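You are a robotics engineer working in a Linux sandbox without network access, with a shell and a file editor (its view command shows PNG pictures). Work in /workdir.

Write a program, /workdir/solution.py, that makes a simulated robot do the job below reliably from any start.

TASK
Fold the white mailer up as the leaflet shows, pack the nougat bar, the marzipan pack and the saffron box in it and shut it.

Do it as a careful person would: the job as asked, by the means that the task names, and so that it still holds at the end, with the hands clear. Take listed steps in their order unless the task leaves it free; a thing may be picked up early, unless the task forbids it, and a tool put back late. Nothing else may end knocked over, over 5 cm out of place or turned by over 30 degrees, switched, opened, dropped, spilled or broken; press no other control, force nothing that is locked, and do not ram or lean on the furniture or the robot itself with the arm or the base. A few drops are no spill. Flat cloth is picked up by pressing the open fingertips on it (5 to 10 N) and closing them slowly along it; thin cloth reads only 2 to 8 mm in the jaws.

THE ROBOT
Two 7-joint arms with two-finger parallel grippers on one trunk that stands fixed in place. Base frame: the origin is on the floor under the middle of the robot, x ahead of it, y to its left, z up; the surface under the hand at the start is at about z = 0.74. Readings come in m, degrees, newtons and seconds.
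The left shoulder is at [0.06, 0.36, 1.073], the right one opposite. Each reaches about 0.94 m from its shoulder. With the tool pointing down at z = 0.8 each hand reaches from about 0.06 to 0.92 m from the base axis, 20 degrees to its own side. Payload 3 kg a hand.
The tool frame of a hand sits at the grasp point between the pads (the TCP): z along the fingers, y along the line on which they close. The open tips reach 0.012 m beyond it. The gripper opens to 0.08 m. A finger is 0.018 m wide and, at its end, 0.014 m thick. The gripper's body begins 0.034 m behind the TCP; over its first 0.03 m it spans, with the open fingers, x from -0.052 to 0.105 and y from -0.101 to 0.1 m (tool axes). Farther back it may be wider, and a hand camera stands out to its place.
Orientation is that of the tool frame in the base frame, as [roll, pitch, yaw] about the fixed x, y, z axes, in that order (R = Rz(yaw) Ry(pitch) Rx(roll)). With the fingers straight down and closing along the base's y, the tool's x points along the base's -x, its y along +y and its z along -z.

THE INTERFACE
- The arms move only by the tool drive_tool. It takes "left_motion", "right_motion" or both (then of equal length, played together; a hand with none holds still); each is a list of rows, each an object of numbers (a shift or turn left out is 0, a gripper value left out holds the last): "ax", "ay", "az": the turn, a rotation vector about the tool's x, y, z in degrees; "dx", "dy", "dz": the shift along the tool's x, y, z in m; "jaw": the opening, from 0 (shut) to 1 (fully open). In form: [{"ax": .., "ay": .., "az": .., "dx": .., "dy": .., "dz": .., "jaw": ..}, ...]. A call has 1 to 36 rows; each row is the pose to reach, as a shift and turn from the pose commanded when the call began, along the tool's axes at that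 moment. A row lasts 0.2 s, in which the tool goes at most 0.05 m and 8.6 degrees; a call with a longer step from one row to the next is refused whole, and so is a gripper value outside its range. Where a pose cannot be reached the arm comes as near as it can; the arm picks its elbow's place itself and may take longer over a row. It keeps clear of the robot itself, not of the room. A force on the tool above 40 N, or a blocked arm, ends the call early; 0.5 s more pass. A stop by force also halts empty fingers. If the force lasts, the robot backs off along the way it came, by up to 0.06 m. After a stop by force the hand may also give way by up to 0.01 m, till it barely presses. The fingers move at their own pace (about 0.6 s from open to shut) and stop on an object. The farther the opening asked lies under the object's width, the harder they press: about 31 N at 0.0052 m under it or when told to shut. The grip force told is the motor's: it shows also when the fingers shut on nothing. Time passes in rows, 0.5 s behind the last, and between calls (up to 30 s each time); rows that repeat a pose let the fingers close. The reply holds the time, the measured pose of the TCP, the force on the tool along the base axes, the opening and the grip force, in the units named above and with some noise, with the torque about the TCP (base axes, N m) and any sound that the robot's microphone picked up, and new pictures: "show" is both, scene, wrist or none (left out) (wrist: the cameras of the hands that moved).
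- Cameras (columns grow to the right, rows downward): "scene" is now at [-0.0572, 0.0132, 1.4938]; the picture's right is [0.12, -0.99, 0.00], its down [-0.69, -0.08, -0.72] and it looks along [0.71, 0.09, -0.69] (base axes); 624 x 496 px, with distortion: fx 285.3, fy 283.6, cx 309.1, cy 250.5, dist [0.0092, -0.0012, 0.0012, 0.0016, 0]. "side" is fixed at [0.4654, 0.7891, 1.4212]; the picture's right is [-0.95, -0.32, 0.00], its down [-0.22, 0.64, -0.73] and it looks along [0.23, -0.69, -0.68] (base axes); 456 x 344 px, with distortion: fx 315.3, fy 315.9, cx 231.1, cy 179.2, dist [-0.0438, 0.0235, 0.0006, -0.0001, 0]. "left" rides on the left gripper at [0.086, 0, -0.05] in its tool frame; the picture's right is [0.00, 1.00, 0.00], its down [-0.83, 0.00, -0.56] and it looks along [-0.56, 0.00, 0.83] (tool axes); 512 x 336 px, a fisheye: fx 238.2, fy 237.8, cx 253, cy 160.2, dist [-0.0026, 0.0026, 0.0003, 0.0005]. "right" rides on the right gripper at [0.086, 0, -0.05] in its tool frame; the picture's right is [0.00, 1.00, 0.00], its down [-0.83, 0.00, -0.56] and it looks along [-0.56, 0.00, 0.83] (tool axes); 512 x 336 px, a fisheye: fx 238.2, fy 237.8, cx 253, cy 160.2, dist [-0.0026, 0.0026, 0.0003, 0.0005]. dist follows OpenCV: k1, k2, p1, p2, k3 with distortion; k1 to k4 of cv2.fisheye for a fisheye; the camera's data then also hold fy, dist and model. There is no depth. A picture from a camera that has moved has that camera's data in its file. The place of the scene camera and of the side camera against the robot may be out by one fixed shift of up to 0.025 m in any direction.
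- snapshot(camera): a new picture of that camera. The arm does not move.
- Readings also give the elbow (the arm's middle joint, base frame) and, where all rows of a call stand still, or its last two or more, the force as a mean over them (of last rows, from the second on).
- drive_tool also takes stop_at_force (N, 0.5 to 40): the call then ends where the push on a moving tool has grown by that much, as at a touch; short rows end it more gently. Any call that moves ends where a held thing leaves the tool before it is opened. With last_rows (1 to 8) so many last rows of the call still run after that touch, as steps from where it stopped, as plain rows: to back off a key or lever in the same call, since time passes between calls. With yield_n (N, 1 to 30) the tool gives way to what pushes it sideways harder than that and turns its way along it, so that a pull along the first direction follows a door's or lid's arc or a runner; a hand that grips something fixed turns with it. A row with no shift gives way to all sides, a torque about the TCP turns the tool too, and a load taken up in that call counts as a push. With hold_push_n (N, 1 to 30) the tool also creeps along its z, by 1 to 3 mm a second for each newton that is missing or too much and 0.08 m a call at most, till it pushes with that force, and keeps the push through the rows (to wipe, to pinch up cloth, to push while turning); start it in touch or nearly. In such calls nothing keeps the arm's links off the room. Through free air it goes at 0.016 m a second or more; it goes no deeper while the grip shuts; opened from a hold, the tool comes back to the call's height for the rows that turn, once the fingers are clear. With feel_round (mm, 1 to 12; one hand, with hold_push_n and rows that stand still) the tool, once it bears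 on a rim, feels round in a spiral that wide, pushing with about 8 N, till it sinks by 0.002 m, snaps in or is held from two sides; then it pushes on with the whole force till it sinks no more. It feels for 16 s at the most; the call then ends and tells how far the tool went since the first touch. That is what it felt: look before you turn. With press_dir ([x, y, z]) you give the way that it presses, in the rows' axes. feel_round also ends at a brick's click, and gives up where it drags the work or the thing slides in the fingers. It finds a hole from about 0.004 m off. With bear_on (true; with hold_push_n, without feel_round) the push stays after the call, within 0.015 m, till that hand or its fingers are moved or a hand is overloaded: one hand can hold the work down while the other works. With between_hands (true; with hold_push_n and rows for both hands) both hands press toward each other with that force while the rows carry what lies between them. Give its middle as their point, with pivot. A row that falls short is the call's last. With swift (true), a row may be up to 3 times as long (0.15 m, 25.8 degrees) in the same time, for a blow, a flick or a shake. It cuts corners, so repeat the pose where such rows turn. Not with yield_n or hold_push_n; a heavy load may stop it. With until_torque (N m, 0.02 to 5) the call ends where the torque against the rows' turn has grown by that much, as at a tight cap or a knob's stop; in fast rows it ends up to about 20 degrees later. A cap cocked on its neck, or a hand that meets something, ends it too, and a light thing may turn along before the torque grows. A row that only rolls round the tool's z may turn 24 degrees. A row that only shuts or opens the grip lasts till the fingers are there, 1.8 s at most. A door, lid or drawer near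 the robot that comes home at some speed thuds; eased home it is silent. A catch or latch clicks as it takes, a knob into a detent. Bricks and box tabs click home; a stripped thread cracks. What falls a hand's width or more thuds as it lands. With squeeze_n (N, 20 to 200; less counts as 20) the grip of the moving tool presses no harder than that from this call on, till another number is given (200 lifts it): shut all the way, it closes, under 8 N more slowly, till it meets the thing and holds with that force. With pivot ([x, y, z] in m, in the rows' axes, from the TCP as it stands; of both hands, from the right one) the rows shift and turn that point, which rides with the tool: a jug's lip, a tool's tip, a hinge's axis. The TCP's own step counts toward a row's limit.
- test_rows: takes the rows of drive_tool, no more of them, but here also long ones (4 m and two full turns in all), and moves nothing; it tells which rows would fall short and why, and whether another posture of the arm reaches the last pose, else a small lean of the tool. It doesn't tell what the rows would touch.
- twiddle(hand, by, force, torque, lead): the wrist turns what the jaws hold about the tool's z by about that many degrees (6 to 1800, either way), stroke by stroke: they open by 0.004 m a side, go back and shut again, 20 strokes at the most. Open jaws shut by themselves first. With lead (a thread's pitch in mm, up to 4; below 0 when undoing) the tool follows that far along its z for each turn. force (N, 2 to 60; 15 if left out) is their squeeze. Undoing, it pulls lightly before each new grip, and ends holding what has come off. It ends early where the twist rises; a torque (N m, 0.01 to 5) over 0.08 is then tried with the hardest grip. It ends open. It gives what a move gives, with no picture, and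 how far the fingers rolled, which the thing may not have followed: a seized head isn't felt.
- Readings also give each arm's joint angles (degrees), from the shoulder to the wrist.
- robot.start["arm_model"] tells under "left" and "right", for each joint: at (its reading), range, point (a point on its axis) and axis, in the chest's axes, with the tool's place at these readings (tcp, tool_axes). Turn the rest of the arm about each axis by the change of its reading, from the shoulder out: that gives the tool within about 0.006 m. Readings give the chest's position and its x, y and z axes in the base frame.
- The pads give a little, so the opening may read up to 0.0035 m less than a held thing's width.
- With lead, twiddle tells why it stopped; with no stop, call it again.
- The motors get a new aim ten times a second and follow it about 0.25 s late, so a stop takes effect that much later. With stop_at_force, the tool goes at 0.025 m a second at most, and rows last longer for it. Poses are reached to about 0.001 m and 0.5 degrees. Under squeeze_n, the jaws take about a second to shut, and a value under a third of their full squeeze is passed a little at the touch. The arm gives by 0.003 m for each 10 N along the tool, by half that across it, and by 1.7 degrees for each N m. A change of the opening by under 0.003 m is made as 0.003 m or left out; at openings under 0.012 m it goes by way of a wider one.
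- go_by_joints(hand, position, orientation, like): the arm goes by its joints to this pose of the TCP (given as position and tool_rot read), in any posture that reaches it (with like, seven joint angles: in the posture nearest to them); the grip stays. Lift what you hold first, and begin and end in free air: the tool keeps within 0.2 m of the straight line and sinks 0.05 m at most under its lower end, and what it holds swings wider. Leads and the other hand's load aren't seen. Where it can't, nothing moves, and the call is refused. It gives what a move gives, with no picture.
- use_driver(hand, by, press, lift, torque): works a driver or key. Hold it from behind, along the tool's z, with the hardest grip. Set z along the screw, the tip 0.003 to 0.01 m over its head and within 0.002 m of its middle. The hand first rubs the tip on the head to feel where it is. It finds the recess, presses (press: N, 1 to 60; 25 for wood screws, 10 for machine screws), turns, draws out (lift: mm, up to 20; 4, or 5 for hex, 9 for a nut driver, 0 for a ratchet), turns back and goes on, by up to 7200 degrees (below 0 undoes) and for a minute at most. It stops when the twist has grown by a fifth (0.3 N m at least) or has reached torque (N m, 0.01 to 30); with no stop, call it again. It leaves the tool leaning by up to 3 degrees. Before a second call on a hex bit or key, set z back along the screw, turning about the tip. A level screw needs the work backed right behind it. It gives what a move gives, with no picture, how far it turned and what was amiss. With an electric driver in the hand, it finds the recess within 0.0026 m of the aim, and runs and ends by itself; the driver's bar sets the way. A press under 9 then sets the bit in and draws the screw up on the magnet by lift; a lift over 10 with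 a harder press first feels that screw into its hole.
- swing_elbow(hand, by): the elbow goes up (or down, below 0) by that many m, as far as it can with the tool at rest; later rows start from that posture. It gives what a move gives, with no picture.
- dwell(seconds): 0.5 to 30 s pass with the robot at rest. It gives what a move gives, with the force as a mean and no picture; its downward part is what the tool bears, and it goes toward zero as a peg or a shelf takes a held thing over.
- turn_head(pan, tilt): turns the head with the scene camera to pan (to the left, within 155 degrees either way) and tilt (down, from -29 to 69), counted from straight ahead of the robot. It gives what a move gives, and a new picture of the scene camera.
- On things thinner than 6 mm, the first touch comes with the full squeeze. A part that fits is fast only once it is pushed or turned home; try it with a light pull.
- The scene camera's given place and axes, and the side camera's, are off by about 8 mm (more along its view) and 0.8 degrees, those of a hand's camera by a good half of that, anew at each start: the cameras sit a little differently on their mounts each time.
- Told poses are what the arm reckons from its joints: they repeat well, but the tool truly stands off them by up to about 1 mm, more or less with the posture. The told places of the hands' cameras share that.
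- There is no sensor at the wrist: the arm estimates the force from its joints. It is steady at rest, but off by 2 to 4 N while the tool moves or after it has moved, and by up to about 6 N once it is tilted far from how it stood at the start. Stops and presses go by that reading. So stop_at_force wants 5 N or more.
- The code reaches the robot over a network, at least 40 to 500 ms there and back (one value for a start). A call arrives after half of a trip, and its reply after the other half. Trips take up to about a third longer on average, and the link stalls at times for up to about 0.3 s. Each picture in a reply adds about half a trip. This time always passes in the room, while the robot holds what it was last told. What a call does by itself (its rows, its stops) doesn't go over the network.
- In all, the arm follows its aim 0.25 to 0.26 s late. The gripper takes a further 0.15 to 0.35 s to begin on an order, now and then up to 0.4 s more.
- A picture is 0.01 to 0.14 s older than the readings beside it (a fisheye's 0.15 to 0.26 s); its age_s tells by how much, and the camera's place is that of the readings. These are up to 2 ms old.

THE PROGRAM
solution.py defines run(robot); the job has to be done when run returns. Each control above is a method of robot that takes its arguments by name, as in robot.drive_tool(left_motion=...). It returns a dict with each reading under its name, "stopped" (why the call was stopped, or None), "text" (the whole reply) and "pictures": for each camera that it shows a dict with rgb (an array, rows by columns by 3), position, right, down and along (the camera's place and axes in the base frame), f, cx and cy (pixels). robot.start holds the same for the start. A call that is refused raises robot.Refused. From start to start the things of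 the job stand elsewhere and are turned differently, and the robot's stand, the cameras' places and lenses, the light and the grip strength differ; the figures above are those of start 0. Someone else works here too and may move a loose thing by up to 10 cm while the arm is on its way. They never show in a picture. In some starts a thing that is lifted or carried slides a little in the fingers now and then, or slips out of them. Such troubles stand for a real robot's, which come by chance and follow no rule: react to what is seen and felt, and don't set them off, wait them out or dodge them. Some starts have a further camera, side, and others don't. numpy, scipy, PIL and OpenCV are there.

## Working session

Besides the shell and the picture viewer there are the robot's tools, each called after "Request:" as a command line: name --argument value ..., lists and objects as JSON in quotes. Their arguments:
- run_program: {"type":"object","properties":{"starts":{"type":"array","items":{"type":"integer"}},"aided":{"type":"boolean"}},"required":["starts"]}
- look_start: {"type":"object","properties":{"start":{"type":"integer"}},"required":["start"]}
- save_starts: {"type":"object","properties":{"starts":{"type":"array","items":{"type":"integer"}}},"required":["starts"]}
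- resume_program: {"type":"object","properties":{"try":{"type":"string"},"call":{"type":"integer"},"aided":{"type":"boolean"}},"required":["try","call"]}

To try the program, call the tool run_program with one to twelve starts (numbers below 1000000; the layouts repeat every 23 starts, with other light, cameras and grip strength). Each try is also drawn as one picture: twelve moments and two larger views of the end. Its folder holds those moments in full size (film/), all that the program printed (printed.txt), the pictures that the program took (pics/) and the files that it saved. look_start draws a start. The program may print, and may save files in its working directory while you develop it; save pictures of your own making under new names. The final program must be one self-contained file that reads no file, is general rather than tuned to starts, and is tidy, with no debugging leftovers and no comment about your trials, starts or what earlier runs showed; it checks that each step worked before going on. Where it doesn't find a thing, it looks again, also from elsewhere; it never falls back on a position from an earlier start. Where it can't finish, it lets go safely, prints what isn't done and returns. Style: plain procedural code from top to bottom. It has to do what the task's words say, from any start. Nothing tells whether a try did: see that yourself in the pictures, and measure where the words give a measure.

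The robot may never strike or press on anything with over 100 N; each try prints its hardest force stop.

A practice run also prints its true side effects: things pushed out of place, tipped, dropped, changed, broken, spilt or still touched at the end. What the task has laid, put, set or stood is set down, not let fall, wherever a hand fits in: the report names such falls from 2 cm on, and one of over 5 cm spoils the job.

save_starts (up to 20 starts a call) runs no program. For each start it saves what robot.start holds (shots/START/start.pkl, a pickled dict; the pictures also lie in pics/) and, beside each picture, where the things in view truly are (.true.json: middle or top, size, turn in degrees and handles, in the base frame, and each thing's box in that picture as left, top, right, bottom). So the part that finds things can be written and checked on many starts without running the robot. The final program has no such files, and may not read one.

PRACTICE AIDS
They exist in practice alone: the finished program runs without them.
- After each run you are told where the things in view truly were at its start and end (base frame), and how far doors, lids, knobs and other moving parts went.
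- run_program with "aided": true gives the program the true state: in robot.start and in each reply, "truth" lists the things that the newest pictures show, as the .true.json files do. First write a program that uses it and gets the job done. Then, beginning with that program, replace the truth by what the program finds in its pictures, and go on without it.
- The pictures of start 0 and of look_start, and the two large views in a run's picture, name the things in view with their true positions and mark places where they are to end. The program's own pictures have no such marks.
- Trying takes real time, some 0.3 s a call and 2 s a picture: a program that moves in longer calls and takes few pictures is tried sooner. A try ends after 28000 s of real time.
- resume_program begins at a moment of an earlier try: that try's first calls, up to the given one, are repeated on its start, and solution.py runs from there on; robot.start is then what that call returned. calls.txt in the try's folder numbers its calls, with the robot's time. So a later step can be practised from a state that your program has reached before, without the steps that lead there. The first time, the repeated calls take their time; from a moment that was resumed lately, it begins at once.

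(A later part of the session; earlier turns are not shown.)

Request:
run_program --starts '[140,143,147,150,153,155,157,158,159,160,161,162]'

```text
start 140: the program ran to its end; ended at 680 s after 282 calls; force stops 0; side effects: none; picture: runs/127_start140/film.png
truly, at the start (base frame, m): white mailer middle [0.589, 0.194, 0.741], turned -89.0 degrees; nougat bar middle [0.673, -0.262, 0.754], turned -85.0 degrees; white mailer inside top [0.593, 0.194, 0.743], turned -89.0 degrees; marzipan pack middle [0.588, -0.269, 0.755], turned -85.0 degrees; saffron box middle [0.503, -0.277, 0.754], turned -85.0 degrees; white mailer front wall middle [0.5, 0.192, 0.741], turned to 0.0 degrees (shut 90.0, open 0.0); white mailer right front ear middle [0.503, 0.072, 0.741], turned to -0.0 degrees (shut 90.0, open 0.0); white mailer left front ear middle [0.498, 0.313, 0.741], turned to -0.0 degrees (shut 90.0, open 0.0); white mailer right outer wall middle [0.592, 0.062, 0.741], turned to -0.0 degrees (shut 90.0, open 0.0); white mailer left outer wall middle [0.587, 0.326, 0.741], turned to -0.0 degrees (shut 90.0, open 0.0); white mailer back wall middle [0.68, 0.196, 0.741], turned to -0.0 degrees (shut 90.0, open 0.0); white mailer right wall top middle [0.593, 0.026, 0.741], turned to 0.0 degrees (shut 90.0, open 0.0); white mailer left wall top middle [0.586, 0.363, 0.741], turned to 0.0 degrees (shut 90.0, open 0.0); white mailer right back ear middle [0.681, 0.076, 0.741], turned to 0.0 degrees (shut 90.0, open 0.0); white mailer right inner wall middle [0.594, -0.011, 0.741], turned to 0.0 degrees (shut 90.0, open 0.0); white mailer left back ear middle [0.676, 0.316, 0.741], turned to 0.0 degrees (shut 90.0, open 0.0)
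truly, at the end (base frame, m): white mailer middle [0.575, 0.1, 0.741], turned -90.0 degrees; nougat bar middle [0.582, 0.1, 0.769], turned -91.0 degrees; marzipan pack middle [0.578, 0.135, 0.752], turned -180.0 degrees; white mailer right wall top middle [0.575, 0.005, 0.808], turned to 92.0 degrees (shut 90.0, open 0.0); white mailer lid middle [0.575, 0.1, 0.806], turned to 91.1 degrees (shut 90.0, open 0.0); white mailer right lid wing middle [0.576, 0.013, 0.782], turned to 89.1 degrees (shut 90.0, open 0.0); white mailer right inner wall middle [0.575, 0.009, 0.775], turned to 87.4 degrees (shut 90.0, open 0.0); white mailer right outer wall middle [0.575, 0.002, 0.775], turned to 89.6 degrees (shut 90.0, open 0.0); white mailer right front ear middle [0.543, 0.005, 0.774], turned to 89.5 degrees (shut 90.0, open 0.0); white mailer tuck flap middle [0.521, 0.1, 0.774], turned to 88.5 degrees (shut 90.0, open 0.0); white mailer front wall middle [0.518, 0.1, 0.775], turned to 89.3 degrees (shut 90.0, open 0.0); white mailer back wall middle [0.631, 0.1, 0.775], turned to 91.1 degrees (shut 90.0, open 0.0); white mailer left wall top middle [0.575, 0.195, 0.809], turned to 90.3 degrees (shut 90.0, open 0.0); white mailer left lid wing middle [0.576, 0.187, 0.782], turned to 89.1 degrees (shut 90.0, open 0.0); white mailer left inner wall middle [0.575, 0.191, 0.776], turned to 89.1 degrees (shut 90.0, open 0.0); white mailer left front ear middle [0.543, 0.195, 0.774], turned to 89.5 degrees (shut 90.0, open 0.0)
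truly, parts that move: white mailer front wall turns from 90 (shut) to 0 (open) degrees: 0 at the start, 0 to 153.8 on the way, 89.3 at the end; white mailer right front ear turns from 90 (shut) to 0 (open) degrees: -0 at the start, -43.1 to 170.8 on the way, 89.5 at the end; white mailer left front ear turns from 90 (shut) to 0 (open) degrees: -0 at the start, -43.1 to 164.7 on the way, 89.5 at the end; white mailer right outer wall turns from 90 (shut) to 0 (open) degrees: -0 at the start, -0 to 90.2 on the way, 89.6 at the end; white mailer left outer wall turns from 90 (shut) to 0 (open) degrees: -0 at the start, -0 to 90.4 on the way, 89.6 at the end; white mailer back wall turns from 90 (shut) to 0 (open) degrees: -0 at the start, -0 to 92.1 on the way, 91.1 at the end; white mailer right wall top turns from 90 (shut) to 0 (open) degrees: 0 at the start, 0 to 98.3 on the way, 92 at the end; white mailer left wall top turns from 90 (shut) to 0 (open) degrees: 0 at the start, 0 to 90.4 on the way, 90.3 at the end
The mailer is folded, packed and shut.

start 143: the program ran to its end; ended at 577 s after 274 calls; force stops 0; side effects: none; picture: runs/127_start143/film.png
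truly, at the start (base frame, m): white mailer middle [0.532, 0.056, 0.741], turned -58.0 degrees; nougat bar middle [0.739, -0.361, 0.754], turned -122.0 degrees; white mailer inside top [0.535, 0.058, 0.743], turned -58.0 degrees; marzipan pack middle [0.666, -0.316, 0.755], turned -122.0 degrees; saffron box middle [0.594, -0.271, 0.754], turned -122.0 degrees; white mailer front wall middle [0.456, 0.008, 0.741], turned to 0.0 degrees (shut 90.0, open 0.0); white mailer left front ear middle [0.393, 0.11, 0.741], turned to -0.0 degrees (shut 90.0, open 0.0); white mailer left outer wall middle [0.461, 0.167, 0.741], turned to -0.0 degrees (shut 90.0, open 0.0); white mailer back wall middle [0.608, 0.104, 0.741], turned to -0.0 degrees (shut 90.0, open 0.0); white mailer left wall top middle [0.442, 0.199, 0.741], turned to 0.0 degrees (shut 90.0, open 0.0); white mailer right front ear middle [0.521, -0.093, 0.741], turned to -0.0 degrees (shut 90.0, open 0.0); white mailer left back ear middle [0.543, 0.205, 0.741], turned to 0.0 degrees (shut 90.0, open 0.0); white mailer right outer wall middle [0.602, -0.056, 0.741], turned to -0.0 degrees (shut 90.0, open 0.0); white mailer left inner wall middle [0.422, 0.229, 0.741], turned to 0.0 degrees (shut 90.0, open 0.0); white mailer right back ear middle [0.671, 0.002, 0.741], turned to 0.0 degrees (shut 90.0, open 0.0); white mailer right wall top middle [0.622, -0.087, 0.741], turned to 0.0 degrees (shut 90.0, open 0.0)
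truly, at the end (base frame, m): white mailer middle [0.599, 0.077, 0.741], turned -93.0 degrees; nougat bar middle [0.604, 0.076, 0.769], turned -93.0 degrees; white mailer inside top [0.603, 0.077, 0.743], turned -93.0 degrees; marzipan pack middle [0.603, 0.11, 0.752], turned 175.0 degrees; saffron box middle [0.591, 0.039, 0.751], turned 177.0 degrees; white mailer right wall top middle [0.594, -0.018, 0.808], turned to 92.5 degrees (shut 90.0, open 0.0); white mailer lid middle [0.6, 0.077, 0.806], turned to 91.3 degrees (shut 90.0, open 0.0); white mailer right lid wing middle [0.596, -0.01, 0.781], turned to 89.1 degrees (shut 90.0, open 0.0); white mailer right inner wall middle [0.594, -0.014, 0.775], turned to 86.9 degrees (shut 90.0, open 0.0); white mailer right outer wall middle [0.594, -0.021, 0.775], turned to 89.6 degrees (shut 90.0, open 0.0); white mailer right front ear middle [0.562, -0.016, 0.774], turned to 89.5 degrees (shut 90.0, open 0.0); white mailer right back ear middle [0.625, -0.02, 0.773], turned to 89.5 degrees (shut 90.0, open 0.0); white mailer front wall middle [0.543, 0.08, 0.775], turned to 89.3 degrees (shut 90.0, open 0.0); white mailer tuck flap middle [0.546, 0.08, 0.774], turned to 88.3 degrees (shut 90.0, open 0.0); white mailer back wall middle [0.655, 0.074, 0.775], turned to 91.1 degrees (shut 90.0, open 0.0); white mailer left wall top middle [0.605, 0.172, 0.809], turned to 90.3 degrees (shut 90.0, open 0.0)
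truly, parts that move: white mailer front wall turns from 90 (shut) to 0 (open) degrees: 0 at the start, 0 to 151.1 on the way, 89.3 at the end; white mailer left front ear turns from 90 (shut) to 0 (open) degrees: -0 at the start, -33.4 to 162 on the way, 89.5 at the end; white mailer left outer wall turns from 90 (shut) to 0 (open) degrees: -0 at the start, -0 to 90.4 on the way, 89.6 at the end; white mailer back wall turns from 90 (shut) to 0 (open) degrees: -0 at the start, -0 to 92.2 on the way, 91.1 at the end; white mailer left wall top turns from 90 (shut) to 0 (open) degrees: 0 at the start, 0 to 90.3 on the way, 90.3 at the end; white mailer right front ear turns from 90 (shut) to 0 (open) degrees: -0 at the start, -33.4 to 171.8 on the way, 89.5 at the end; white mailer left back ear turns from 90 (shut) to 0 (open) degrees: 0 at the start, 0 to 122.4 on the way, 89.5 at the end; white mailer right outer wall turns from 90 (shut) to 0 (open) degrees: -0 at the start, -0 to 90.3 on the way, 89.6 at the end
The mailer is folded, packed and shut.

start 147: the program ran to its end; ended at 675 s after 278 calls; force stops 0; side effects: none; picture: runs/127_start147/film.png
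truly, at the start (base frame, m): white mailer middle [0.608, 0.164, 0.741], turned 40.0 degrees; nougat bar middle [0.639, -0.324, 0.754], turned -153.0 degrees; white mailer inside top [0.605, 0.167, 0.743], turned 40.0 degrees; marzipan pack middle [0.601, -0.248, 0.755], turned -153.0 degrees; saffron box middle [0.562, -0.172, 0.754], turned -153.0 degrees; goods tray middle [0.601, -0.248, 0.746], turned -153.0 degrees; white mailer back wall middle [0.55, 0.233, 0.741], turned to -0.0 degrees (shut 90.0, open 0.0); white mailer front wall middle [0.665, 0.095, 0.741], turned to 0.0 degrees (shut 90.0, open 0.0); white mailer left outer wall middle [0.506, 0.08, 0.741], turned to -0.0 degrees (shut 90.0, open 0.0); white mailer left back ear middle [0.459, 0.155, 0.741], turned to 0.0 degrees (shut 90.0, open 0.0); white mailer left front ear middle [0.572, 0.019, 0.741], turned to -0.0 degrees (shut 90.0, open 0.0); white mailer left wall top middle [0.478, 0.056, 0.741], turned to 0.0 degrees (shut 90.0, open 0.0); white mailer right outer wall middle [0.709, 0.248, 0.741], turned to -0.0 degrees (shut 90.0, open 0.0); white mailer right back ear middle [0.643, 0.309, 0.741], turned to 0.0 degrees (shut 90.0, open 0.0); white mailer right front ear middle [0.757, 0.173, 0.741], turned to -0.0 degrees (shut 90.0, open 0.0); white mailer lid middle [0.493, 0.301, 0.741], turned to -0.0 degrees (shut 90.0, open 0.0)
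truly, at the end (base frame, m): white mailer middle [0.584, 0.106, 0.741], turned -92.0 degrees; nougat bar middle [0.59, 0.105, 0.769], turned -92.0 degrees; white mailer inside top [0.588, 0.106, 0.743], turned -92.0 degrees; marzipan pack middle [0.589, 0.139, 0.752], turned 178.0 degrees; saffron box middle [0.576, 0.068, 0.751], turned 180.0 degrees; white mailer right wall top middle [0.581, 0.011, 0.808], turned to 91.5 degrees (shut 90.0, open 0.0); white mailer lid middle [0.584, 0.106, 0.806], turned to 91.4 degrees (shut 90.0, open 0.0); white mailer right lid wing middle [0.583, 0.019, 0.781], turned to 89.1 degrees (shut 90.0, open 0.0); white mailer right inner wall middle [0.581, 0.015, 0.775], turned to 87.9 degrees (shut 90.0, open 0.0); white mailer right outer wall middle [0.581, 0.008, 0.775], turned to 89.6 degrees (shut 90.0, open 0.0); white mailer right front ear middle [0.549, 0.012, 0.774], turned to 89.5 degrees (shut 90.0, open 0.0); white mailer right back ear middle [0.612, 0.01, 0.773], turned to 89.5 degrees (shut 90.0, open 0.0); white mailer front wall middle [0.527, 0.108, 0.775], turned to 89.3 degrees (shut 90.0, open 0.0); white mailer tuck flap middle [0.53, 0.108, 0.774], turned to 88.3 degrees (shut 90.0, open 0.0); white mailer back wall middle [0.64, 0.104, 0.775], turned to 91.1 degrees (shut 90.0, open 0.0); white mailer left wall top middle [0.587, 0.201, 0.809], turned to 90.1 degrees (shut 90.0, open 0.0)
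truly, parts that move: white mailer back wall turns from 90 (shut) to 0 (open) degrees: -0 at the start, -0 to 92 on the way, 91.1 at the end; white mailer front wall turns from 90 (shut) to 0 (open) degrees: 0 at the start, 0 to 152.2 on the way, 89.3 at the end; white mailer left outer wall turns from 90 (shut) to 0 (open) degrees: -0 at the start, -0 to 90.4 on the way, 89.6 at the end; white mailer left back ear turns from 90 (shut) to 0 (open) degrees: 0 at the start, 0 to 118.1 on the way, 89.5 at the end; white mailer left front ear turns from 90 (shut) to 0 (open) degrees: -0 at the start, -37.1 to 166.1 on the way, 89.5 at the end; white mailer left wall top turns from 90 (shut) to 0 (open) degrees: 0 at the start, 0 to 97.9 on the way, 90.1 at the end; white mailer right outer wall turns from 90 (shut) to 0 (open) degrees: -0 at the start, -0 to 90.3 on the way, 89.6 at the end; white mailer right back ear turns from 90 (shut) to 0 (open) degrees: 0 at the start, 0 to 172 on the way, 89.5 at the end
The mailer is folded, packed and shut.

start 150: the program ran to its end; ended at 690 s after 283 calls; force stops 1, the hardest at 40 N; side effects: none; picture: runs/127_start150/film.png
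truly, at the start (base frame, m): white mailer middle [0.618, 0.204, 0.741], turned -2.0 degrees; nougat bar middle [0.508, -0.145, 0.754], turned 110.0 degrees; white mailer inside top [0.618, 0.208, 0.743], turned -2.0 degrees; marzipan pack middle [0.588, -0.116, 0.755], turned 110.0 degrees; saffron box middle [0.668, -0.086, 0.754], turned 110.0 degrees; white mailer lid middle [0.623, 0.383, 0.741], turned to -0.0 degrees (shut 90.0, open 0.0); white mailer back wall middle [0.621, 0.294, 0.741], turned to -0.0 degrees (shut 90.0, open 0.0); goods tray middle [0.588, -0.116, 0.746], turned 110.0 degrees; white mailer left lid wing middle [0.511, 0.386, 0.741], turned to 0.0 degrees (shut 90.0, open 0.0); white mailer left back ear middle [0.501, 0.296, 0.741], turned to 0.0 degrees (shut 90.0, open 0.0); white mailer tuck flap middle [0.626, 0.467, 0.741], turned to -0.0 degrees (shut 90.0, open 0.0); white mailer right lid wing middle [0.735, 0.379, 0.741], turned to 0.0 degrees (shut 90.0, open 0.0); white mailer right back ear middle [0.741, 0.289, 0.741], turned to 0.0 degrees (shut 90.0, open 0.0); white mailer left outer wall middle [0.486, 0.208, 0.741], turned to -0.0 degrees (shut 90.0, open 0.0); white mailer left wall top middle [0.449, 0.209, 0.741], turned to 0.0 degrees (shut 90.0, open 0.0); white mailer right outer wall middle [0.75, 0.2, 0.741], turned to -0.0 degrees (shut 90.0, open 0.0)
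truly, at the end (base frame, m): white mailer middle [0.581, 0.166, 0.741], turned -91.0 degrees; nougat bar middle [0.587, 0.164, 0.769], turned 88.0 degrees; white mailer inside top [0.585, 0.166, 0.743], turned -91.0 degrees; marzipan pack middle [0.586, 0.199, 0.752], turned -2.0 degrees; saffron box middle [0.575, 0.128, 0.751], turned -1.0 degrees; white mailer left wall top middle [0.583, 0.261, 0.808], turned to 91.6 degrees (shut 90.0, open 0.0); white mailer lid middle [0.581, 0.166, 0.806], turned to 91.3 degrees (shut 90.0, open 0.0); white mailer left lid wing middle [0.584, 0.254, 0.781], turned to 89.1 degrees (shut 90.0, open 0.0); white mailer left inner wall middle [0.583, 0.258, 0.775], turned to 87.8 degrees (shut 90.0, open 0.0); white mailer left outer wall middle [0.583, 0.265, 0.775], turned to 89.6 degrees (shut 90.0, open 0.0); white mailer left front ear middle [0.551, 0.262, 0.774], turned to 89.5 degrees (shut 90.0, open 0.0); white mailer left back ear middle [0.614, 0.261, 0.773], turned to 89.5 degrees (shut 90.0, open 0.0); white mailer front wall middle [0.524, 0.168, 0.775], turned to 89.3 degrees (shut 90.0, open 0.0); white mailer tuck flap middle [0.527, 0.168, 0.774], turned to 88.3 degrees (shut 90.0, open 0.0); white mailer back wall middle [0.637, 0.165, 0.775], turned to 91.1 degrees (shut 90.0, open 0.0); white mailer right wall top middle [0.579, 0.071, 0.808], turned to 91.5 degrees (shut 90.0, open 0.0)
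truly, parts that move: white mailer lid turns from 90 (shut) to 0 (open) degrees: -0 at the start, -87.8 to 91.3 on the way, 91.3 at the end; white mailer back wall turns from 90 (shut) to 0 (open) degrees: -0 at the start, -0 to 91.5 on the way, 91.1 at the end; white mailer left lid wing turns from 90 (shut) to 0 (open) degrees: 0 at the start, -1.2 to 90 on the way, 89.1 at the end; white mailer left back ear turns from 90 (shut) to 0 (open) degrees: 0 at the start, 0 to 119 on the way, 89.5 at the end; white mailer tuck flap turns from 90 (shut) to 0 (open) degrees: -0 at the start, -0 to 151.9 on the way, 88.3 at the end; white mailer right lid wing turns from 90 (shut) to 0 (open) degrees: 0 at the start, 0 to 92.4 on the way, 89.1 at the end; white mailer right back ear turns from 90 (shut) to 0 (open) degrees: 0 at the start, 0 to 172 on the way, 89.5 at the end; white mailer left outer wall turns from 90 (shut) to 0 (open) degrees: -0 at the start, -0 to 90.4 on the way, 89.6 at the end
The mailer is folded, packed and shut.

start 153: the program ran to its end; ended at 603 s after 283 calls; force stops 0; side effects: none; picture: runs/127_start153/film.png
truly, at the start (base frame, m): white mailer middle [0.531, 0.216, 0.741], turned -63.0 degrees; nougat bar middle [0.679, -0.17, 0.754], turned -121.0 degrees; white mailer inside top [0.534, 0.218, 0.743], turned -63.0 degrees; marzipan pack middle [0.606, -0.126, 0.755], turned -121.0 degrees; saffron box middle [0.534, -0.082, 0.754], turned -121.0 degrees; goods tray middle [0.606, -0.126, 0.746], turned -121.0 degrees; white mailer left front ear middle [0.397, 0.283, 0.741], turned to -0.0 degrees (shut 90.0, open 0.0); white mailer left outer wall middle [0.471, 0.334, 0.741], turned to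 -0.0 degrees (shut 90.0, open 0.0); white mailer left wall top middle [0.454, 0.366, 0.741], turned to 0.0 degrees (shut 90.0, open 0.0); white mailer front wall middle [0.45, 0.175, 0.741], turned to 0.0 degrees (shut 90.0, open 0.0); white mailer left inner wall middle [0.438, 0.399, 0.741], turned to 0.0 degrees (shut 90.0, open 0.0); white mailer left back ear middle [0.555, 0.363, 0.741], turned to 0.0 degrees (shut 90.0, open 0.0); white mailer back wall middle [0.611, 0.257, 0.741], turned to -0.0 degrees (shut 90.0, open 0.0); white mailer right front ear middle [0.506, 0.069, 0.741], turned to -0.0 degrees (shut 90.0, open 0.0); white mailer right inner wall middle [0.623, 0.033, 0.741], turned to 0.0 degrees (shut 90.0, open 0.0); white mailer left lid wing middle [0.639, 0.396, 0.741], turned to 0.0 degrees (shut 90.0, open 0.0)
truly, at the end (base frame, m): white mailer middle [0.526, 0.187, 0.741], turned -83.0 degrees; nougat bar middle [0.53, 0.186, 0.769], turned -83.0 degrees; white mailer inside top [0.53, 0.188, 0.743], turned -83.0 degrees; marzipan pack middle [0.524, 0.221, 0.752], turned -174.0 degrees; saffron box middle [0.524, 0.149, 0.751], turned -172.0 degrees; white mailer left wall top middle [0.515, 0.282, 0.808], turned to 90.7 degrees (shut 90.0, open 0.0); white mailer lid middle [0.527, 0.187, 0.806], turned to 91.3 degrees (shut 90.0, open 0.0); white mailer left lid wing middle [0.517, 0.274, 0.781], turned to 89.1 degrees (shut 90.0, open 0.0); white mailer left inner wall middle [0.515, 0.278, 0.775], turned to 88.7 degrees (shut 90.0, open 0.0); white mailer left outer wall middle [0.514, 0.285, 0.775], turned to 89.6 degrees (shut 90.0, open 0.0); white mailer left front ear middle [0.483, 0.278, 0.774], turned to 89.5 degrees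 (shut 90.0, open 0.0); white mailer left back ear middle [0.545, 0.285, 0.773], turned to 89.5 degrees (shut 90.0, open 0.0); white mailer front wall middle [0.47, 0.18, 0.775], turned to 89.3 degrees (shut 90.0, open 0.0); white mailer tuck flap middle [0.473, 0.181, 0.774], turned to 88.3 degrees (shut 90.0, open 0.0); white mailer back wall middle [0.582, 0.194, 0.775], turned to 91.1 degrees (shut 90.0, open 0.0); white mailer right wall top middle [0.538, 0.093, 0.808], turned to 90.6 degrees (shut 90.0, open 0.0)
truly, parts that move: white mailer left front ear turns from 90 (shut) to 0 (open) degrees: -0 at the start, -34.2 to 162.1 on the way, 89.5 at the end; white mailer left outer wall turns from 90 (shut) to 0 (open) degrees: -0 at the start, -0 to 90.4 on the way, 89.6 at the end; white mailer left wall top turns from 90 (shut) to 0 (open) degrees: 0 at the start, 0 to 95.9 on the way, 90.7 at the end; white mailer front wall turns from 90 (shut) to 0 (open) degrees: 0 at the start, 0 to 151.3 on the way, 89.3 at the end; white mailer left inner wall turns from 90 (shut) to 0 (open) degrees: 0 at the start, 0 to 104.9 on the way, 88.7 at the end; white mailer left back ear turns from 90 (shut) to 0 (open) degrees: 0 at the start, 0 to 122.7 on the way, 89.5 at the end; white mailer back wall turns from 90 (shut) to 0 (open) degrees: -0 at the start, -0 to 91.9 on the way, 91.1 at the end; white mailer right front ear turns from 90 (shut) to 0 (open) degrees: -0 at the start, -34.2 to 171.7 on the way, 89.5 at the end
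The mailer is folded, packed and shut.

start 155: the program ran to its end; ended at 593 s after 279 calls; force stops 0; side effects: none; picture: runs/127_start155/film.png
truly, at the start (base frame, m): white mailer middle [0.501, 0.309, 0.741], turned -67.0 degrees; nougat bar middle [0.732, -0.16, 0.754], turned -103.0 degrees; white mailer inside top [0.505, 0.311, 0.743], turned -67.0 degrees; marzipan pack middle [0.649, -0.14, 0.755], turned -103.0 degrees; saffron box middle [0.566, -0.121, 0.754], turned -103.0 degrees; goods tray middle [0.649, -0.14, 0.746], turned -103.0 degrees; white mailer front wall middle [0.419, 0.274, 0.741], turned to 0.0 degrees (shut 90.0, open 0.0); white mailer left front ear middle [0.373, 0.386, 0.741], turned to -0.0 degrees (shut 90.0, open 0.0); white mailer left outer wall middle [0.45, 0.431, 0.741], turned to -0.0 degrees (shut 90.0, open 0.0); white mailer right front ear middle [0.466, 0.164, 0.741], turned to -0.0 degrees (shut 90.0, open 0.0); white mailer back wall middle [0.585, 0.344, 0.741], turned to -0.0 degrees (shut 90.0, open 0.0); white mailer left wall top middle [0.436, 0.465, 0.741], turned to 0.0 degrees (shut 90.0, open 0.0); white mailer right outer wall middle [0.552, 0.187, 0.741], turned to -0.0 degrees (shut 90.0, open 0.0); white mailer left back ear middle [0.537, 0.454, 0.741], turned to 0.0 degrees (shut 90.0, open 0.0); white mailer left inner wall middle [0.422, 0.498, 0.741], turned to 0.0 degrees (shut 90.0, open 0.0); white mailer right inner wall middle [0.581, 0.12, 0.741], turned to 0.0 degrees (shut 90.0, open 0.0)
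truly, at the end (base frame, m): white mailer middle [0.577, 0.123, 0.741], turned -89.0 degrees; nougat bar middle [0.582, 0.121, 0.769], turned -89.0 degrees; white mailer inside top [0.581, 0.123, 0.743], turned -89.0 degrees; marzipan pack middle [0.58, 0.156, 0.752], turned -179.0 degrees; saffron box middle [0.572, 0.082, 0.751], turned -176.0 degrees; white mailer right wall top middle [0.578, 0.028, 0.808], turned to 91.0 degrees (shut 90.0, open 0.0); white mailer lid middle [0.577, 0.123, 0.807], turned to 90.2 degrees (shut 90.0, open 0.0); white mailer right lid wing middle [0.579, 0.035, 0.782], turned to 89.1 degrees (shut 90.0, open 0.0); white mailer right inner wall middle [0.578, 0.031, 0.775], turned to 88.4 degrees (shut 90.0, open 0.0); white mailer right outer wall middle [0.578, 0.024, 0.775], turned to 89.6 degrees (shut 90.0, open 0.0); white mailer right front ear middle [0.546, 0.027, 0.774], turned to 89.5 degrees (shut 90.0, open 0.0); white mailer right back ear middle [0.609, 0.028, 0.773], turned to 89.5 degrees (shut 90.0, open 0.0); white mailer tuck flap middle [0.523, 0.122, 0.776], turned to 89.5 degrees (shut 90.0, open 0.0); white mailer front wall middle [0.52, 0.122, 0.775], turned to 89.3 degrees (shut 90.0, open 0.0); white mailer back wall middle [0.633, 0.123, 0.775], turned to 91.1 degrees (shut 90.0, open 0.0); white mailer left wall top middle [0.576, 0.218, 0.809], turned to 90.4 degrees (shut 90.0, open 0.0)
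truly, parts that move: white mailer front wall turns from 90 (shut) to 0 (open) degrees: 0 at the start, 0 to 151.4 on the way, 89.3 at the end; white mailer left front ear turns from 90 (shut) to 0 (open) degrees: -0 at the start, -34.4 to 161.4 on the way, 89.5 at the end; white mailer left outer wall turns from 90 (shut) to 0 (open) degrees: -0 at the start, -0 to 90.4 on the way, 89.6 at the end; white mailer right front ear turns from 90 (shut) to 0 (open) degrees: -0 at the start, -34.4 to 171.9 on the way, 89.5 at the end; white mailer back wall turns from 90 (shut) to 0 (open) degrees: -0 at the start, -0 to 92.1 on the way, 91.1 at the end; white mailer left wall top turns from 90 (shut) to 0 (open) degrees: 0 at the start, 0 to 93.7 on the way, 90.4 at the end; white mailer right outer wall turns from 90 (shut) to 0 (open) degrees: -0 at the start, -0 to 90.4 on the way, 89.6 at the end; white mailer left back ear turns from 90 (shut) to 0 (open) degrees: 0 at the start, 0 to 121.8 on the way, 89.5 at the end
The mailer is folded, packed and shut.

start 157: the program ran to its end; ended at 422 s after 179 calls; force stops 0; side effects: none; picture: runs/127_start157/film.png
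truly, at the start (base frame, m): white mailer middle [0.616, 0.035, 0.741], turned 9.0 degrees; nougat bar middle [0.686, -0.278, 0.754], turned 9.0 degrees; white mailer inside top [0.616, 0.039, 0.743], turned 9.0 degrees; marzipan pack middle [0.698, -0.362, 0.755], turned 9.0 degrees; saffron box middle [0.711, -0.446, 0.754], turned 9.0 degrees; white mailer back wall middle [0.603, 0.124, 0.741], turned to -0.0 degrees (shut 90.0, open 0.0); white mailer left back ear middle [0.484, 0.104, 0.741], turned to 0.0 degrees (shut 90.0, open 0.0); white mailer lid middle [0.589, 0.211, 0.741], turned to -0.0 degrees (shut 90.0, open 0.0); white mailer left lid wing middle [0.479, 0.194, 0.741], turned to 0.0 degrees (shut 90.0, open 0.0); goods tray middle [0.698, -0.362, 0.746], turned 9.0 degrees; white mailer left outer wall middle [0.486, 0.015, 0.741], turned to -0.0 degrees (shut 90.0, open 0.0); white mailer tuck flap middle [0.576, 0.295, 0.741], turned to -0.0 degrees (shut 90.0, open 0.0); white mailer right back ear middle [0.722, 0.141, 0.741], turned to 0.0 degrees (shut 90.0, open 0.0); white mailer left wall top middle [0.449, 0.009, 0.741], turned to 0.0 degrees (shut 90.0, open 0.0); white mailer right lid wing middle [0.7, 0.228, 0.741], turned to 0.0 degrees (shut 90.0, open 0.0); white mailer left inner wall middle [0.414, 0.004, 0.741], turned to 0.0 degrees (shut 90.0, open 0.0)
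truly, at the end (base frame, m): white mailer middle [0.577, 0.15, 0.741], turned 100.0 degrees; nougat bar middle [0.686, -0.278, 0.754], turned 9.0 degrees; white mailer inside top [0.573, 0.15, 0.743], turned 100.0 degrees; marzipan pack middle [0.698, -0.362, 0.755], turned 9.0 degrees; saffron box middle [0.711, -0.446, 0.754], turned 9.0 degrees; white mailer right wall top middle [0.56, 0.244, 0.81], turned to 69.2 degrees (shut 90.0, open 0.0); white mailer left wall top middle [0.594, 0.057, 0.809], turned to 88.6 degrees (shut 90.0, open 0.0); white mailer right inner wall middle [0.56, 0.24, 0.778], turned to 109.7 degrees (shut 90.0, open 0.0); white mailer right outer wall middle [0.559, 0.247, 0.775], turned to 89.9 degrees (shut 90.0, open 0.0); white mailer right front ear middle [0.592, 0.25, 0.774], turned to 89.5 degrees (shut 90.0, open 0.0); white mailer right back ear middle [0.528, 0.238, 0.774], turned to 89.5 degrees (shut 90.0, open 0.0); white mailer left front ear middle [0.625, 0.063, 0.774], turned to 89.5 degrees (shut 90.0, open 0.0); white mailer right lid wing middle [0.454, 0.242, 0.838], turned to 0.6 degrees (shut 90.0, open 0.0); white mailer left outer wall middle [0.594, 0.053, 0.775], turned to 89.6 degrees (shut 90.0, open 0.0); white mailer left inner wall middle [0.593, 0.06, 0.776], turned to 90.8 degrees (shut 90.0, open 0.0); white mailer left back ear middle [0.562, 0.051, 0.774], turned to 89.5 degrees (shut 90.0, open 0.0)
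truly, parts that move: white mailer back wall turns from 90 (shut) to 0 (open) degrees: -0 at the start, -0 to 92 on the way, 88.3 at the end; white mailer left back ear turns from 90 (shut) to 0 (open) degrees: 0 at the start, 0 to 121.4 on the way, 89.5 at the end; white mailer lid turns from 90 (shut) to 0 (open) degrees: -0 at the start, -88.8 to 15.4 on the way, -56.3 at the end; white mailer left lid wing turns from 90 (shut) to 0 (open) degrees: 0 at the start, 0 to 2.8 on the way, 1.1 at the end; white mailer left outer wall turns from 90 (shut) to 0 (open) degrees: -0 at the start, -0 to 90.4 on the way, 89.6 at the end; white mailer tuck flap turns from 90 (shut) to 0 (open) degrees: -0 at the start, -0.1 to 88.4 on the way, 52.6 at the end; white mailer right back ear turns from 90 (shut) to 0 (open) degrees: 0 at the start, -0.7 to 172 on the way, 89.5 at the end; white mailer left wall top turns from 90 (shut) to 0 (open) degrees: 0 at the start, 0 to 90.6 on the way, 88.6 at the end
Stopped: the tabs of the right wall did not click in. Not done: rolling in the right wall, packing the goods, folding the wings, folding the flap, shutting the lid.

start 158: the program ran to its end; ended at 678 s after 317 calls; force stops 0; side effects: none; picture: runs/127_start158/film.png
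truly, at the start (base frame, m): white mailer middle [0.598, 0.124, 0.741], turned -61.0 degrees; nougat bar middle [0.583, -0.415, 0.754], turned -159.0 degrees; white mailer inside top [0.601, 0.126, 0.743], turned -61.0 degrees; marzipan pack middle [0.552, -0.335, 0.755], turned -159.0 degrees; saffron box middle [0.521, -0.256, 0.754], turned -159.0 degrees; white mailer front wall middle [0.519, 0.081, 0.741], turned to 0.0 degrees (shut 90.0, open 0.0); white mailer left front ear middle [0.462, 0.186, 0.741], turned to -0.0 degrees (shut 90.0, open 0.0); white mailer right front ear middle [0.578, -0.024, 0.741], turned to -0.0 degrees (shut 90.0, open 0.0); white mailer left outer wall middle [0.534, 0.24, 0.741], turned to -0.0 degrees (shut 90.0, open 0.0); white mailer right outer wall middle [0.661, 0.008, 0.741], turned to -0.0 degrees (shut 90.0, open 0.0); goods tray middle [0.552, -0.335, 0.746], turned -159.0 degrees; white mailer left wall top middle [0.516, 0.272, 0.741], turned to 0.0 degrees (shut 90.0, open 0.0); white mailer right wall top middle [0.679, -0.024, 0.741], turned to 0.0 degrees (shut 90.0, open 0.0); white mailer back wall middle [0.676, 0.168, 0.741], turned to -0.0 degrees (shut 90.0, open 0.0); white mailer left inner wall middle [0.498, 0.303, 0.741], turned to 0.0 degrees (shut 90.0, open 0.0); white mailer right inner wall middle [0.697, -0.056, 0.741], turned to 0.0 degrees (shut 90.0, open 0.0)
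truly, at the end (base frame, m): white mailer middle [0.599, 0.03, 0.741], turned -92.0 degrees; nougat bar middle [0.607, 0.029, 0.769], turned -93.0 degrees; white mailer inside top [0.603, 0.03, 0.743], turned -92.0 degrees; marzipan pack middle [0.603, 0.065, 0.752], turned 179.0 degrees; saffron box middle [0.592, -0.008, 0.751], turned 177.0 degrees; white mailer right wall top middle [0.595, -0.065, 0.808], turned to 91.6 degrees (shut 90.0, open 0.0); white mailer lid middle [0.599, 0.03, 0.806], turned to 91.2 degrees (shut 90.0, open 0.0); white mailer right lid wing middle [0.597, -0.058, 0.781], turned to 89.1 degrees (shut 90.0, open 0.0); white mailer right inner wall middle [0.595, -0.061, 0.775], turned to 87.8 degrees (shut 90.0, open 0.0); white mailer right outer wall middle [0.595, -0.069, 0.775], turned to 89.6 degrees (shut 90.0, open 0.0); white mailer right front ear middle [0.564, -0.064, 0.774], turned to 89.5 degrees (shut 90.0, open 0.0); white mailer right back ear middle [0.626, -0.066, 0.773], turned to 89.5 degrees (shut 90.0, open 0.0); white mailer tuck flap middle [0.545, 0.032, 0.774], turned to 88.4 degrees (shut 90.0, open 0.0); white mailer front wall middle [0.542, 0.032, 0.775], turned to 89.3 degrees (shut 90.0, open 0.0); white mailer back wall middle [0.655, 0.028, 0.775], turned to 91.0 degrees (shut 90.0, open 0.0); white mailer left wall top middle [0.603, 0.125, 0.809], turned to 89.6 degrees (shut 90.0, open 0.0)
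truly, parts that move: white mailer front wall turns from 90 (shut) to 0 (open) degrees: 0 at the start, 0 to 151.4 on the way, 89.3 at the end; white mailer left front ear turns from 90 (shut) to 0 (open) degrees: -0 at the start, -34.7 to 162.8 on the way, 89.5 at the end; white mailer right front ear turns from 90 (shut) to 0 (open) degrees: -0 at the start, -34.7 to 172 on the way, 89.5 at the end; white mailer left outer wall turns from 90 (shut) to 0 (open) degrees: -0 at the start, -0 to 90.4 on the way, 89.6 at the end; white mailer right outer wall turns from 90 (shut) to 0 (open) degrees: -0 at the start, -0 to 90.4 on the way, 89.6 at the end; white mailer left wall top turns from 90 (shut) to 0 (open) degrees: 0 at the start, -1.9 to 97.2 on the way, 89.6 at the end; white mailer right wall top turns from 90 (shut) to 0 (open) degrees: 0 at the start, -1.5 to 98 on the way, 91.6 at the end; white mailer back wall turns from 90 (shut) to 0 (open) degrees: -0 at the start, -0 to 92 on the way, 91 at the end
The mailer is folded, packed and shut.

start 159: the program ran to its end; ended at 678 s after 277 calls; force stops 0; side effects: none; picture: runs/127_start159/film.png
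truly, at the start (base frame, m): white mailer middle [0.521, 0.239, 0.741], turned -86.0 degrees; nougat bar middle [0.411, -0.093, 0.754], turned 49.0 degrees; white mailer inside top [0.525, 0.239, 0.743], turned -86.0 degrees; marzipan pack middle [0.476, -0.148, 0.755], turned 49.0 degrees; saffron box middle [0.54, -0.203, 0.754], turned 49.0 degrees; goods tray middle [0.476, -0.148, 0.746], turned 49.0 degrees; white mailer left back ear middle [0.602, 0.364, 0.741], turned to 0.0 degrees (shut 90.0, open 0.0); white mailer back wall middle [0.611, 0.245, 0.741], turned to -0.0 degrees (shut 90.0, open 0.0); white mailer left lid wing middle [0.692, 0.362, 0.741], turned to 0.0 degrees (shut 90.0, open 0.0); white mailer right inner wall middle [0.534, 0.034, 0.741], turned to 0.0 degrees (shut 90.0, open 0.0); white mailer left outer wall middle [0.513, 0.371, 0.741], turned to -0.0 degrees (shut 90.0, open 0.0); white mailer lid middle [0.699, 0.25, 0.741], turned to -0.0 degrees (shut 90.0, open 0.0); white mailer left wall top middle [0.51, 0.408, 0.741], turned to 0.0 degrees (shut 90.0, open 0.0); white mailer left inner wall middle [0.508, 0.444, 0.741], turned to 0.0 degrees (shut 90.0, open 0.0); white mailer right wall top middle [0.532, 0.07, 0.741], turned to 0.0 degrees (shut 90.0, open 0.0); white mailer left front ear middle [0.425, 0.353, 0.741], turned to -0.0 degrees (shut 90.0, open 0.0)
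truly, at the end (base frame, m): white mailer middle [0.559, 0.137, 0.741], turned -92.0 degrees; nougat bar middle [0.565, 0.135, 0.769], turned 88.0 degrees; white mailer inside top [0.563, 0.137, 0.743], turned -92.0 degrees; marzipan pack middle [0.564, 0.171, 0.752], turned -1.0 degrees; saffron box middle [0.551, 0.098, 0.751], turned -2.0 degrees; white mailer right wall top middle [0.556, 0.042, 0.808], turned to 90.8 degrees (shut 90.0, open 0.0); white mailer lid middle [0.559, 0.137, 0.807], turned to 90.8 degrees (shut 90.0, open 0.0); white mailer right lid wing middle [0.557, 0.05, 0.782], turned to 89.1 degrees (shut 90.0, open 0.0); white mailer right inner wall middle [0.556, 0.046, 0.775], turned to 88.6 degrees (shut 90.0, open 0.0); white mailer right outer wall middle [0.556, 0.039, 0.775], turned to 89.6 degrees (shut 90.0, open 0.0); white mailer right front ear middle [0.524, 0.043, 0.774], turned to 89.5 degrees (shut 90.0, open 0.0); white mailer right back ear middle [0.586, 0.041, 0.773], turned to 89.5 degrees (shut 90.0, open 0.0); white mailer tuck flap middle [0.505, 0.139, 0.775], turned to 88.8 degrees (shut 90.0, open 0.0); white mailer front wall middle [0.502, 0.139, 0.775], turned to 89.2 degrees (shut 90.0, open 0.0); white mailer back wall middle [0.615, 0.135, 0.775], turned to 91.1 degrees (shut 90.0, open 0.0); white mailer left wall top middle [0.562, 0.232, 0.809], turned to 90.3 degrees (shut 90.0, open 0.0)
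truly, parts that move: white mailer left back ear turns from 90 (shut) to 0 (open) degrees: 0 at the start, 0 to 119.4 on the way, 89.5 at the end; white mailer back wall turns from 90 (shut) to 0 (open) degrees: -0 at the start, -0 to 91.9 on the way, 91.1 at the end; white mailer left lid wing turns from 90 (shut) to 0 (open) degrees: 0 at the start, 0 to 91.8 on the way, 89.1 at the end; white mailer right inner wall turns from 90 (shut) to 0 (open) degrees: 0 at the start, 0 to 107.7 on the way, 88.6 at the end; white mailer left outer wall turns from 90 (shut) to 0 (open) degrees: -0 at the start, -0 to 90.4 on the way, 89.6 at the end; white mailer lid turns from 90 (shut) to 0 (open) degrees: -0 at the start, -88.2 to 90.8 on the way, 90.8 at the end; white mailer left wall top turns from 90 (shut) to 0 (open) degrees: 0 at the start, 0 to 97.9 on the way, 90.3 at the end; white mailer left inner wall turns from 90 (shut) to 0 (open) degrees: 0 at the start, 0 to 110 on the way, 89.1 at the end
The mailer is folded, packed and shut.

start 160: the program ran to its end; ended at 680 s after 288 calls; force stops 0; side effects: none; picture: runs/127_start160/film.png
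truly, at the start (base frame, m): white mailer middle [0.562, 0.257, 0.741], turned -79.0 degrees; nougat bar middle [0.735, -0.126, 0.754], turned -104.0 degrees; white mailer inside top [0.566, 0.257, 0.743], turned -79.0 degrees; marzipan pack middle [0.652, -0.106, 0.755], turned -104.0 degrees; saffron box middle [0.57, -0.085, 0.754], turned -104.0 degrees; goods tray middle [0.652, -0.106, 0.746], turned -104.0 degrees; white mailer left outer wall middle [0.537, 0.386, 0.741], turned to -0.0 degrees (shut 90.0, open 0.0); white mailer left wall top middle [0.53, 0.422, 0.741], turned to 0.0 degrees (shut 90.0, open 0.0); white mailer left front ear middle [0.452, 0.358, 0.741], turned to -0.0 degrees (shut 90.0, open 0.0); white mailer left back ear middle [0.627, 0.391, 0.741], turned to 0.0 degrees (shut 90.0, open 0.0); white mailer front wall middle [0.474, 0.24, 0.741], turned to 0.0 degrees (shut 90.0, open 0.0); white mailer left inner wall middle [0.523, 0.458, 0.741], turned to 0.0 degrees (shut 90.0, open 0.0); white mailer back wall middle [0.651, 0.274, 0.741], turned to -0.0 degrees (shut 90.0, open 0.0); white mailer left lid wing middle [0.716, 0.4, 0.741], turned to 0.0 degrees (shut 90.0, open 0.0); white mailer lid middle [0.737, 0.29, 0.741], turned to -0.0 degrees (shut 90.0, open 0.0); white mailer right outer wall middle [0.587, 0.127, 0.741], turned to -0.0 degrees (shut 90.0, open 0.0)
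truly, at the end (base frame, m): white mailer middle [0.578, 0.161, 0.741], turned -89.0 degrees; nougat bar middle [0.583, 0.162, 0.769], turned -87.0 degrees; white mailer inside top [0.582, 0.161, 0.743], turned -89.0 degrees; marzipan pack middle [0.582, 0.195, 0.752], turned -180.0 degrees; saffron box middle [0.574, 0.122, 0.751], turned -177.0 degrees; white mailer left wall top middle [0.577, 0.256, 0.809], turned to 89.9 degrees (shut 90.0, open 0.0); white mailer lid middle [0.579, 0.161, 0.806], turned to 91.3 degrees (shut 90.0, open 0.0); white mailer left lid wing middle [0.578, 0.248, 0.781], turned to 89.1 degrees (shut 90.0, open 0.0); white mailer left inner wall middle [0.577, 0.252, 0.776], turned to 89.5 degrees (shut 90.0, open 0.0); white mailer left outer wall middle [0.577, 0.259, 0.775], turned to 89.6 degrees (shut 90.0, open 0.0); white mailer left front ear middle [0.545, 0.255, 0.774], turned to 89.5 degrees (shut 90.0, open 0.0); white mailer left back ear middle [0.607, 0.256, 0.773], turned to 89.5 degrees (shut 90.0, open 0.0); white mailer front wall middle [0.521, 0.16, 0.775], turned to 89.3 degrees (shut 90.0, open 0.0); white mailer tuck flap middle [0.524, 0.16, 0.774], turned to 88.3 degrees (shut 90.0, open 0.0); white mailer back wall middle [0.634, 0.162, 0.775], turned to 91.1 degrees (shut 90.0, open 0.0); white mailer right wall top middle [0.58, 0.065, 0.808], turned to 91.0 degrees (shut 90.0, open 0.0)
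truly, parts that move: white mailer left outer wall turns from 90 (shut) to 0 (open) degrees: -0 at the start, -0 to 90.4 on the way, 89.6 at the end; white mailer left wall top turns from 90 (shut) to 0 (open) degrees: 0 at the start, 0 to 97.9 on the way, 89.9 at the end; white mailer left front ear turns from 90 (shut) to 0 (open) degrees: -0 at the start, -35.3 to 164 on the way, 89.5 at the end; white mailer left back ear turns from 90 (shut) to 0 (open) degrees: 0 at the start, 0 to 123.1 on the way, 89.5 at the end; white mailer front wall turns from 90 (shut) to 0 (open) degrees: 0 at the start, 0 to 151.7 on the way, 89.3 at the end; white mailer left inner wall turns from 90 (shut) to 0 (open) degrees: 0 at the start, 0 to 109.8 on the way, 89.5 at the end; white mailer back wall turns from 90 (shut) to 0 (open) degrees: -0 at the start, -0 to 92 on the way, 91.1 at the end; white mailer left lid wing turns from 90 (shut) to 0 (open) degrees: 0 at the start, -0.7 to 89.2 on the way, 89.1 at the end
The mailer is folded, packed and shut.

start 161: the program ran to its end; ended at 587 s after 282 calls; force stops 0; side effects: none; picture: runs/127_start161/film.png
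truly, at the start (base frame, m): white mailer middle [0.637, 0.217, 0.741], turned -9.0 degrees; nougat bar middle [0.668, -0.096, 0.754], turned -27.0 degrees; white mailer inside top [0.638, 0.221, 0.743], turned -9.0 degrees; marzipan pack middle [0.63, -0.172, 0.755], turned -27.0 degrees; saffron box middle [0.591, -0.248, 0.754], turned -27.0 degrees; white mailer back wall middle [0.65, 0.306, 0.741], turned to -0.0 degrees (shut 90.0, open 0.0); white mailer left back ear middle [0.531, 0.322, 0.741], turned to 0.0 degrees (shut 90.0, open 0.0); white mailer lid middle [0.663, 0.393, 0.741], turned to -0.0 degrees (shut 90.0, open 0.0); white mailer left outer wall middle [0.506, 0.236, 0.741], turned to -0.0 degrees (shut 90.0, open 0.0); white mailer right back ear middle [0.769, 0.287, 0.741], turned to 0.0 degrees (shut 90.0, open 0.0); white mailer front wall middle [0.624, 0.128, 0.741], turned to 0.0 degrees (shut 90.0, open 0.0); white mailer left lid wing middle [0.553, 0.41, 0.741], turned to 0.0 degrees (shut 90.0, open 0.0); white mailer right outer wall middle [0.768, 0.197, 0.741], turned to -0.0 degrees (shut 90.0, open 0.0); white mailer left wall top middle [0.47, 0.242, 0.741], turned to 0.0 degrees (shut 90.0, open 0.0); white mailer right lid wing middle [0.774, 0.377, 0.741], turned to 0.0 degrees (shut 90.0, open 0.0); white mailer left front ear middle [0.505, 0.147, 0.741], turned to -0.0 degrees (shut 90.0, open 0.0)
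truly, at the end (base frame, m): white mailer middle [0.594, 0.139, 0.741], turned -88.0 degrees; nougat bar middle [0.6, 0.137, 0.769], turned 92.0 degrees; white mailer inside top [0.598, 0.139, 0.743], turned -88.0 degrees; marzipan pack middle [0.596, 0.174, 0.752], turned 3.0 degrees; saffron box middle [0.584, 0.092, 0.751], turned 0.0 degrees; white mailer left wall top middle [0.59, 0.234, 0.808], turned to 91.0 degrees (shut 90.0, open 0.0); white mailer lid middle [0.594, 0.139, 0.807], turned to 90.7 degrees (shut 90.0, open 0.0); white mailer left lid wing middle [0.592, 0.226, 0.782], turned to 89.1 degrees (shut 90.0, open 0.0); white mailer left inner wall middle [0.59, 0.23, 0.775], turned to 88.4 degrees (shut 90.0, open 0.0); white mailer left outer wall middle [0.59, 0.237, 0.775], turned to 89.6 degrees (shut 90.0, open 0.0); white mailer left front ear middle [0.559, 0.233, 0.774], turned to 89.5 degrees (shut 90.0, open 0.0); white mailer left back ear middle [0.621, 0.235, 0.773], turned to 89.5 degrees (shut 90.0, open 0.0); white mailer tuck flap middle [0.54, 0.137, 0.775], turned to 88.9 degrees (shut 90.0, open 0.0); white mailer front wall middle [0.537, 0.137, 0.775], turned to 89.2 degrees (shut 90.0, open 0.0); white mailer back wall middle [0.65, 0.141, 0.775], turned to 91.1 degrees (shut 90.0, open 0.0); white mailer right wall top middle [0.598, 0.044, 0.808], turned to 91.1 degrees (shut 90.0, open 0.0)
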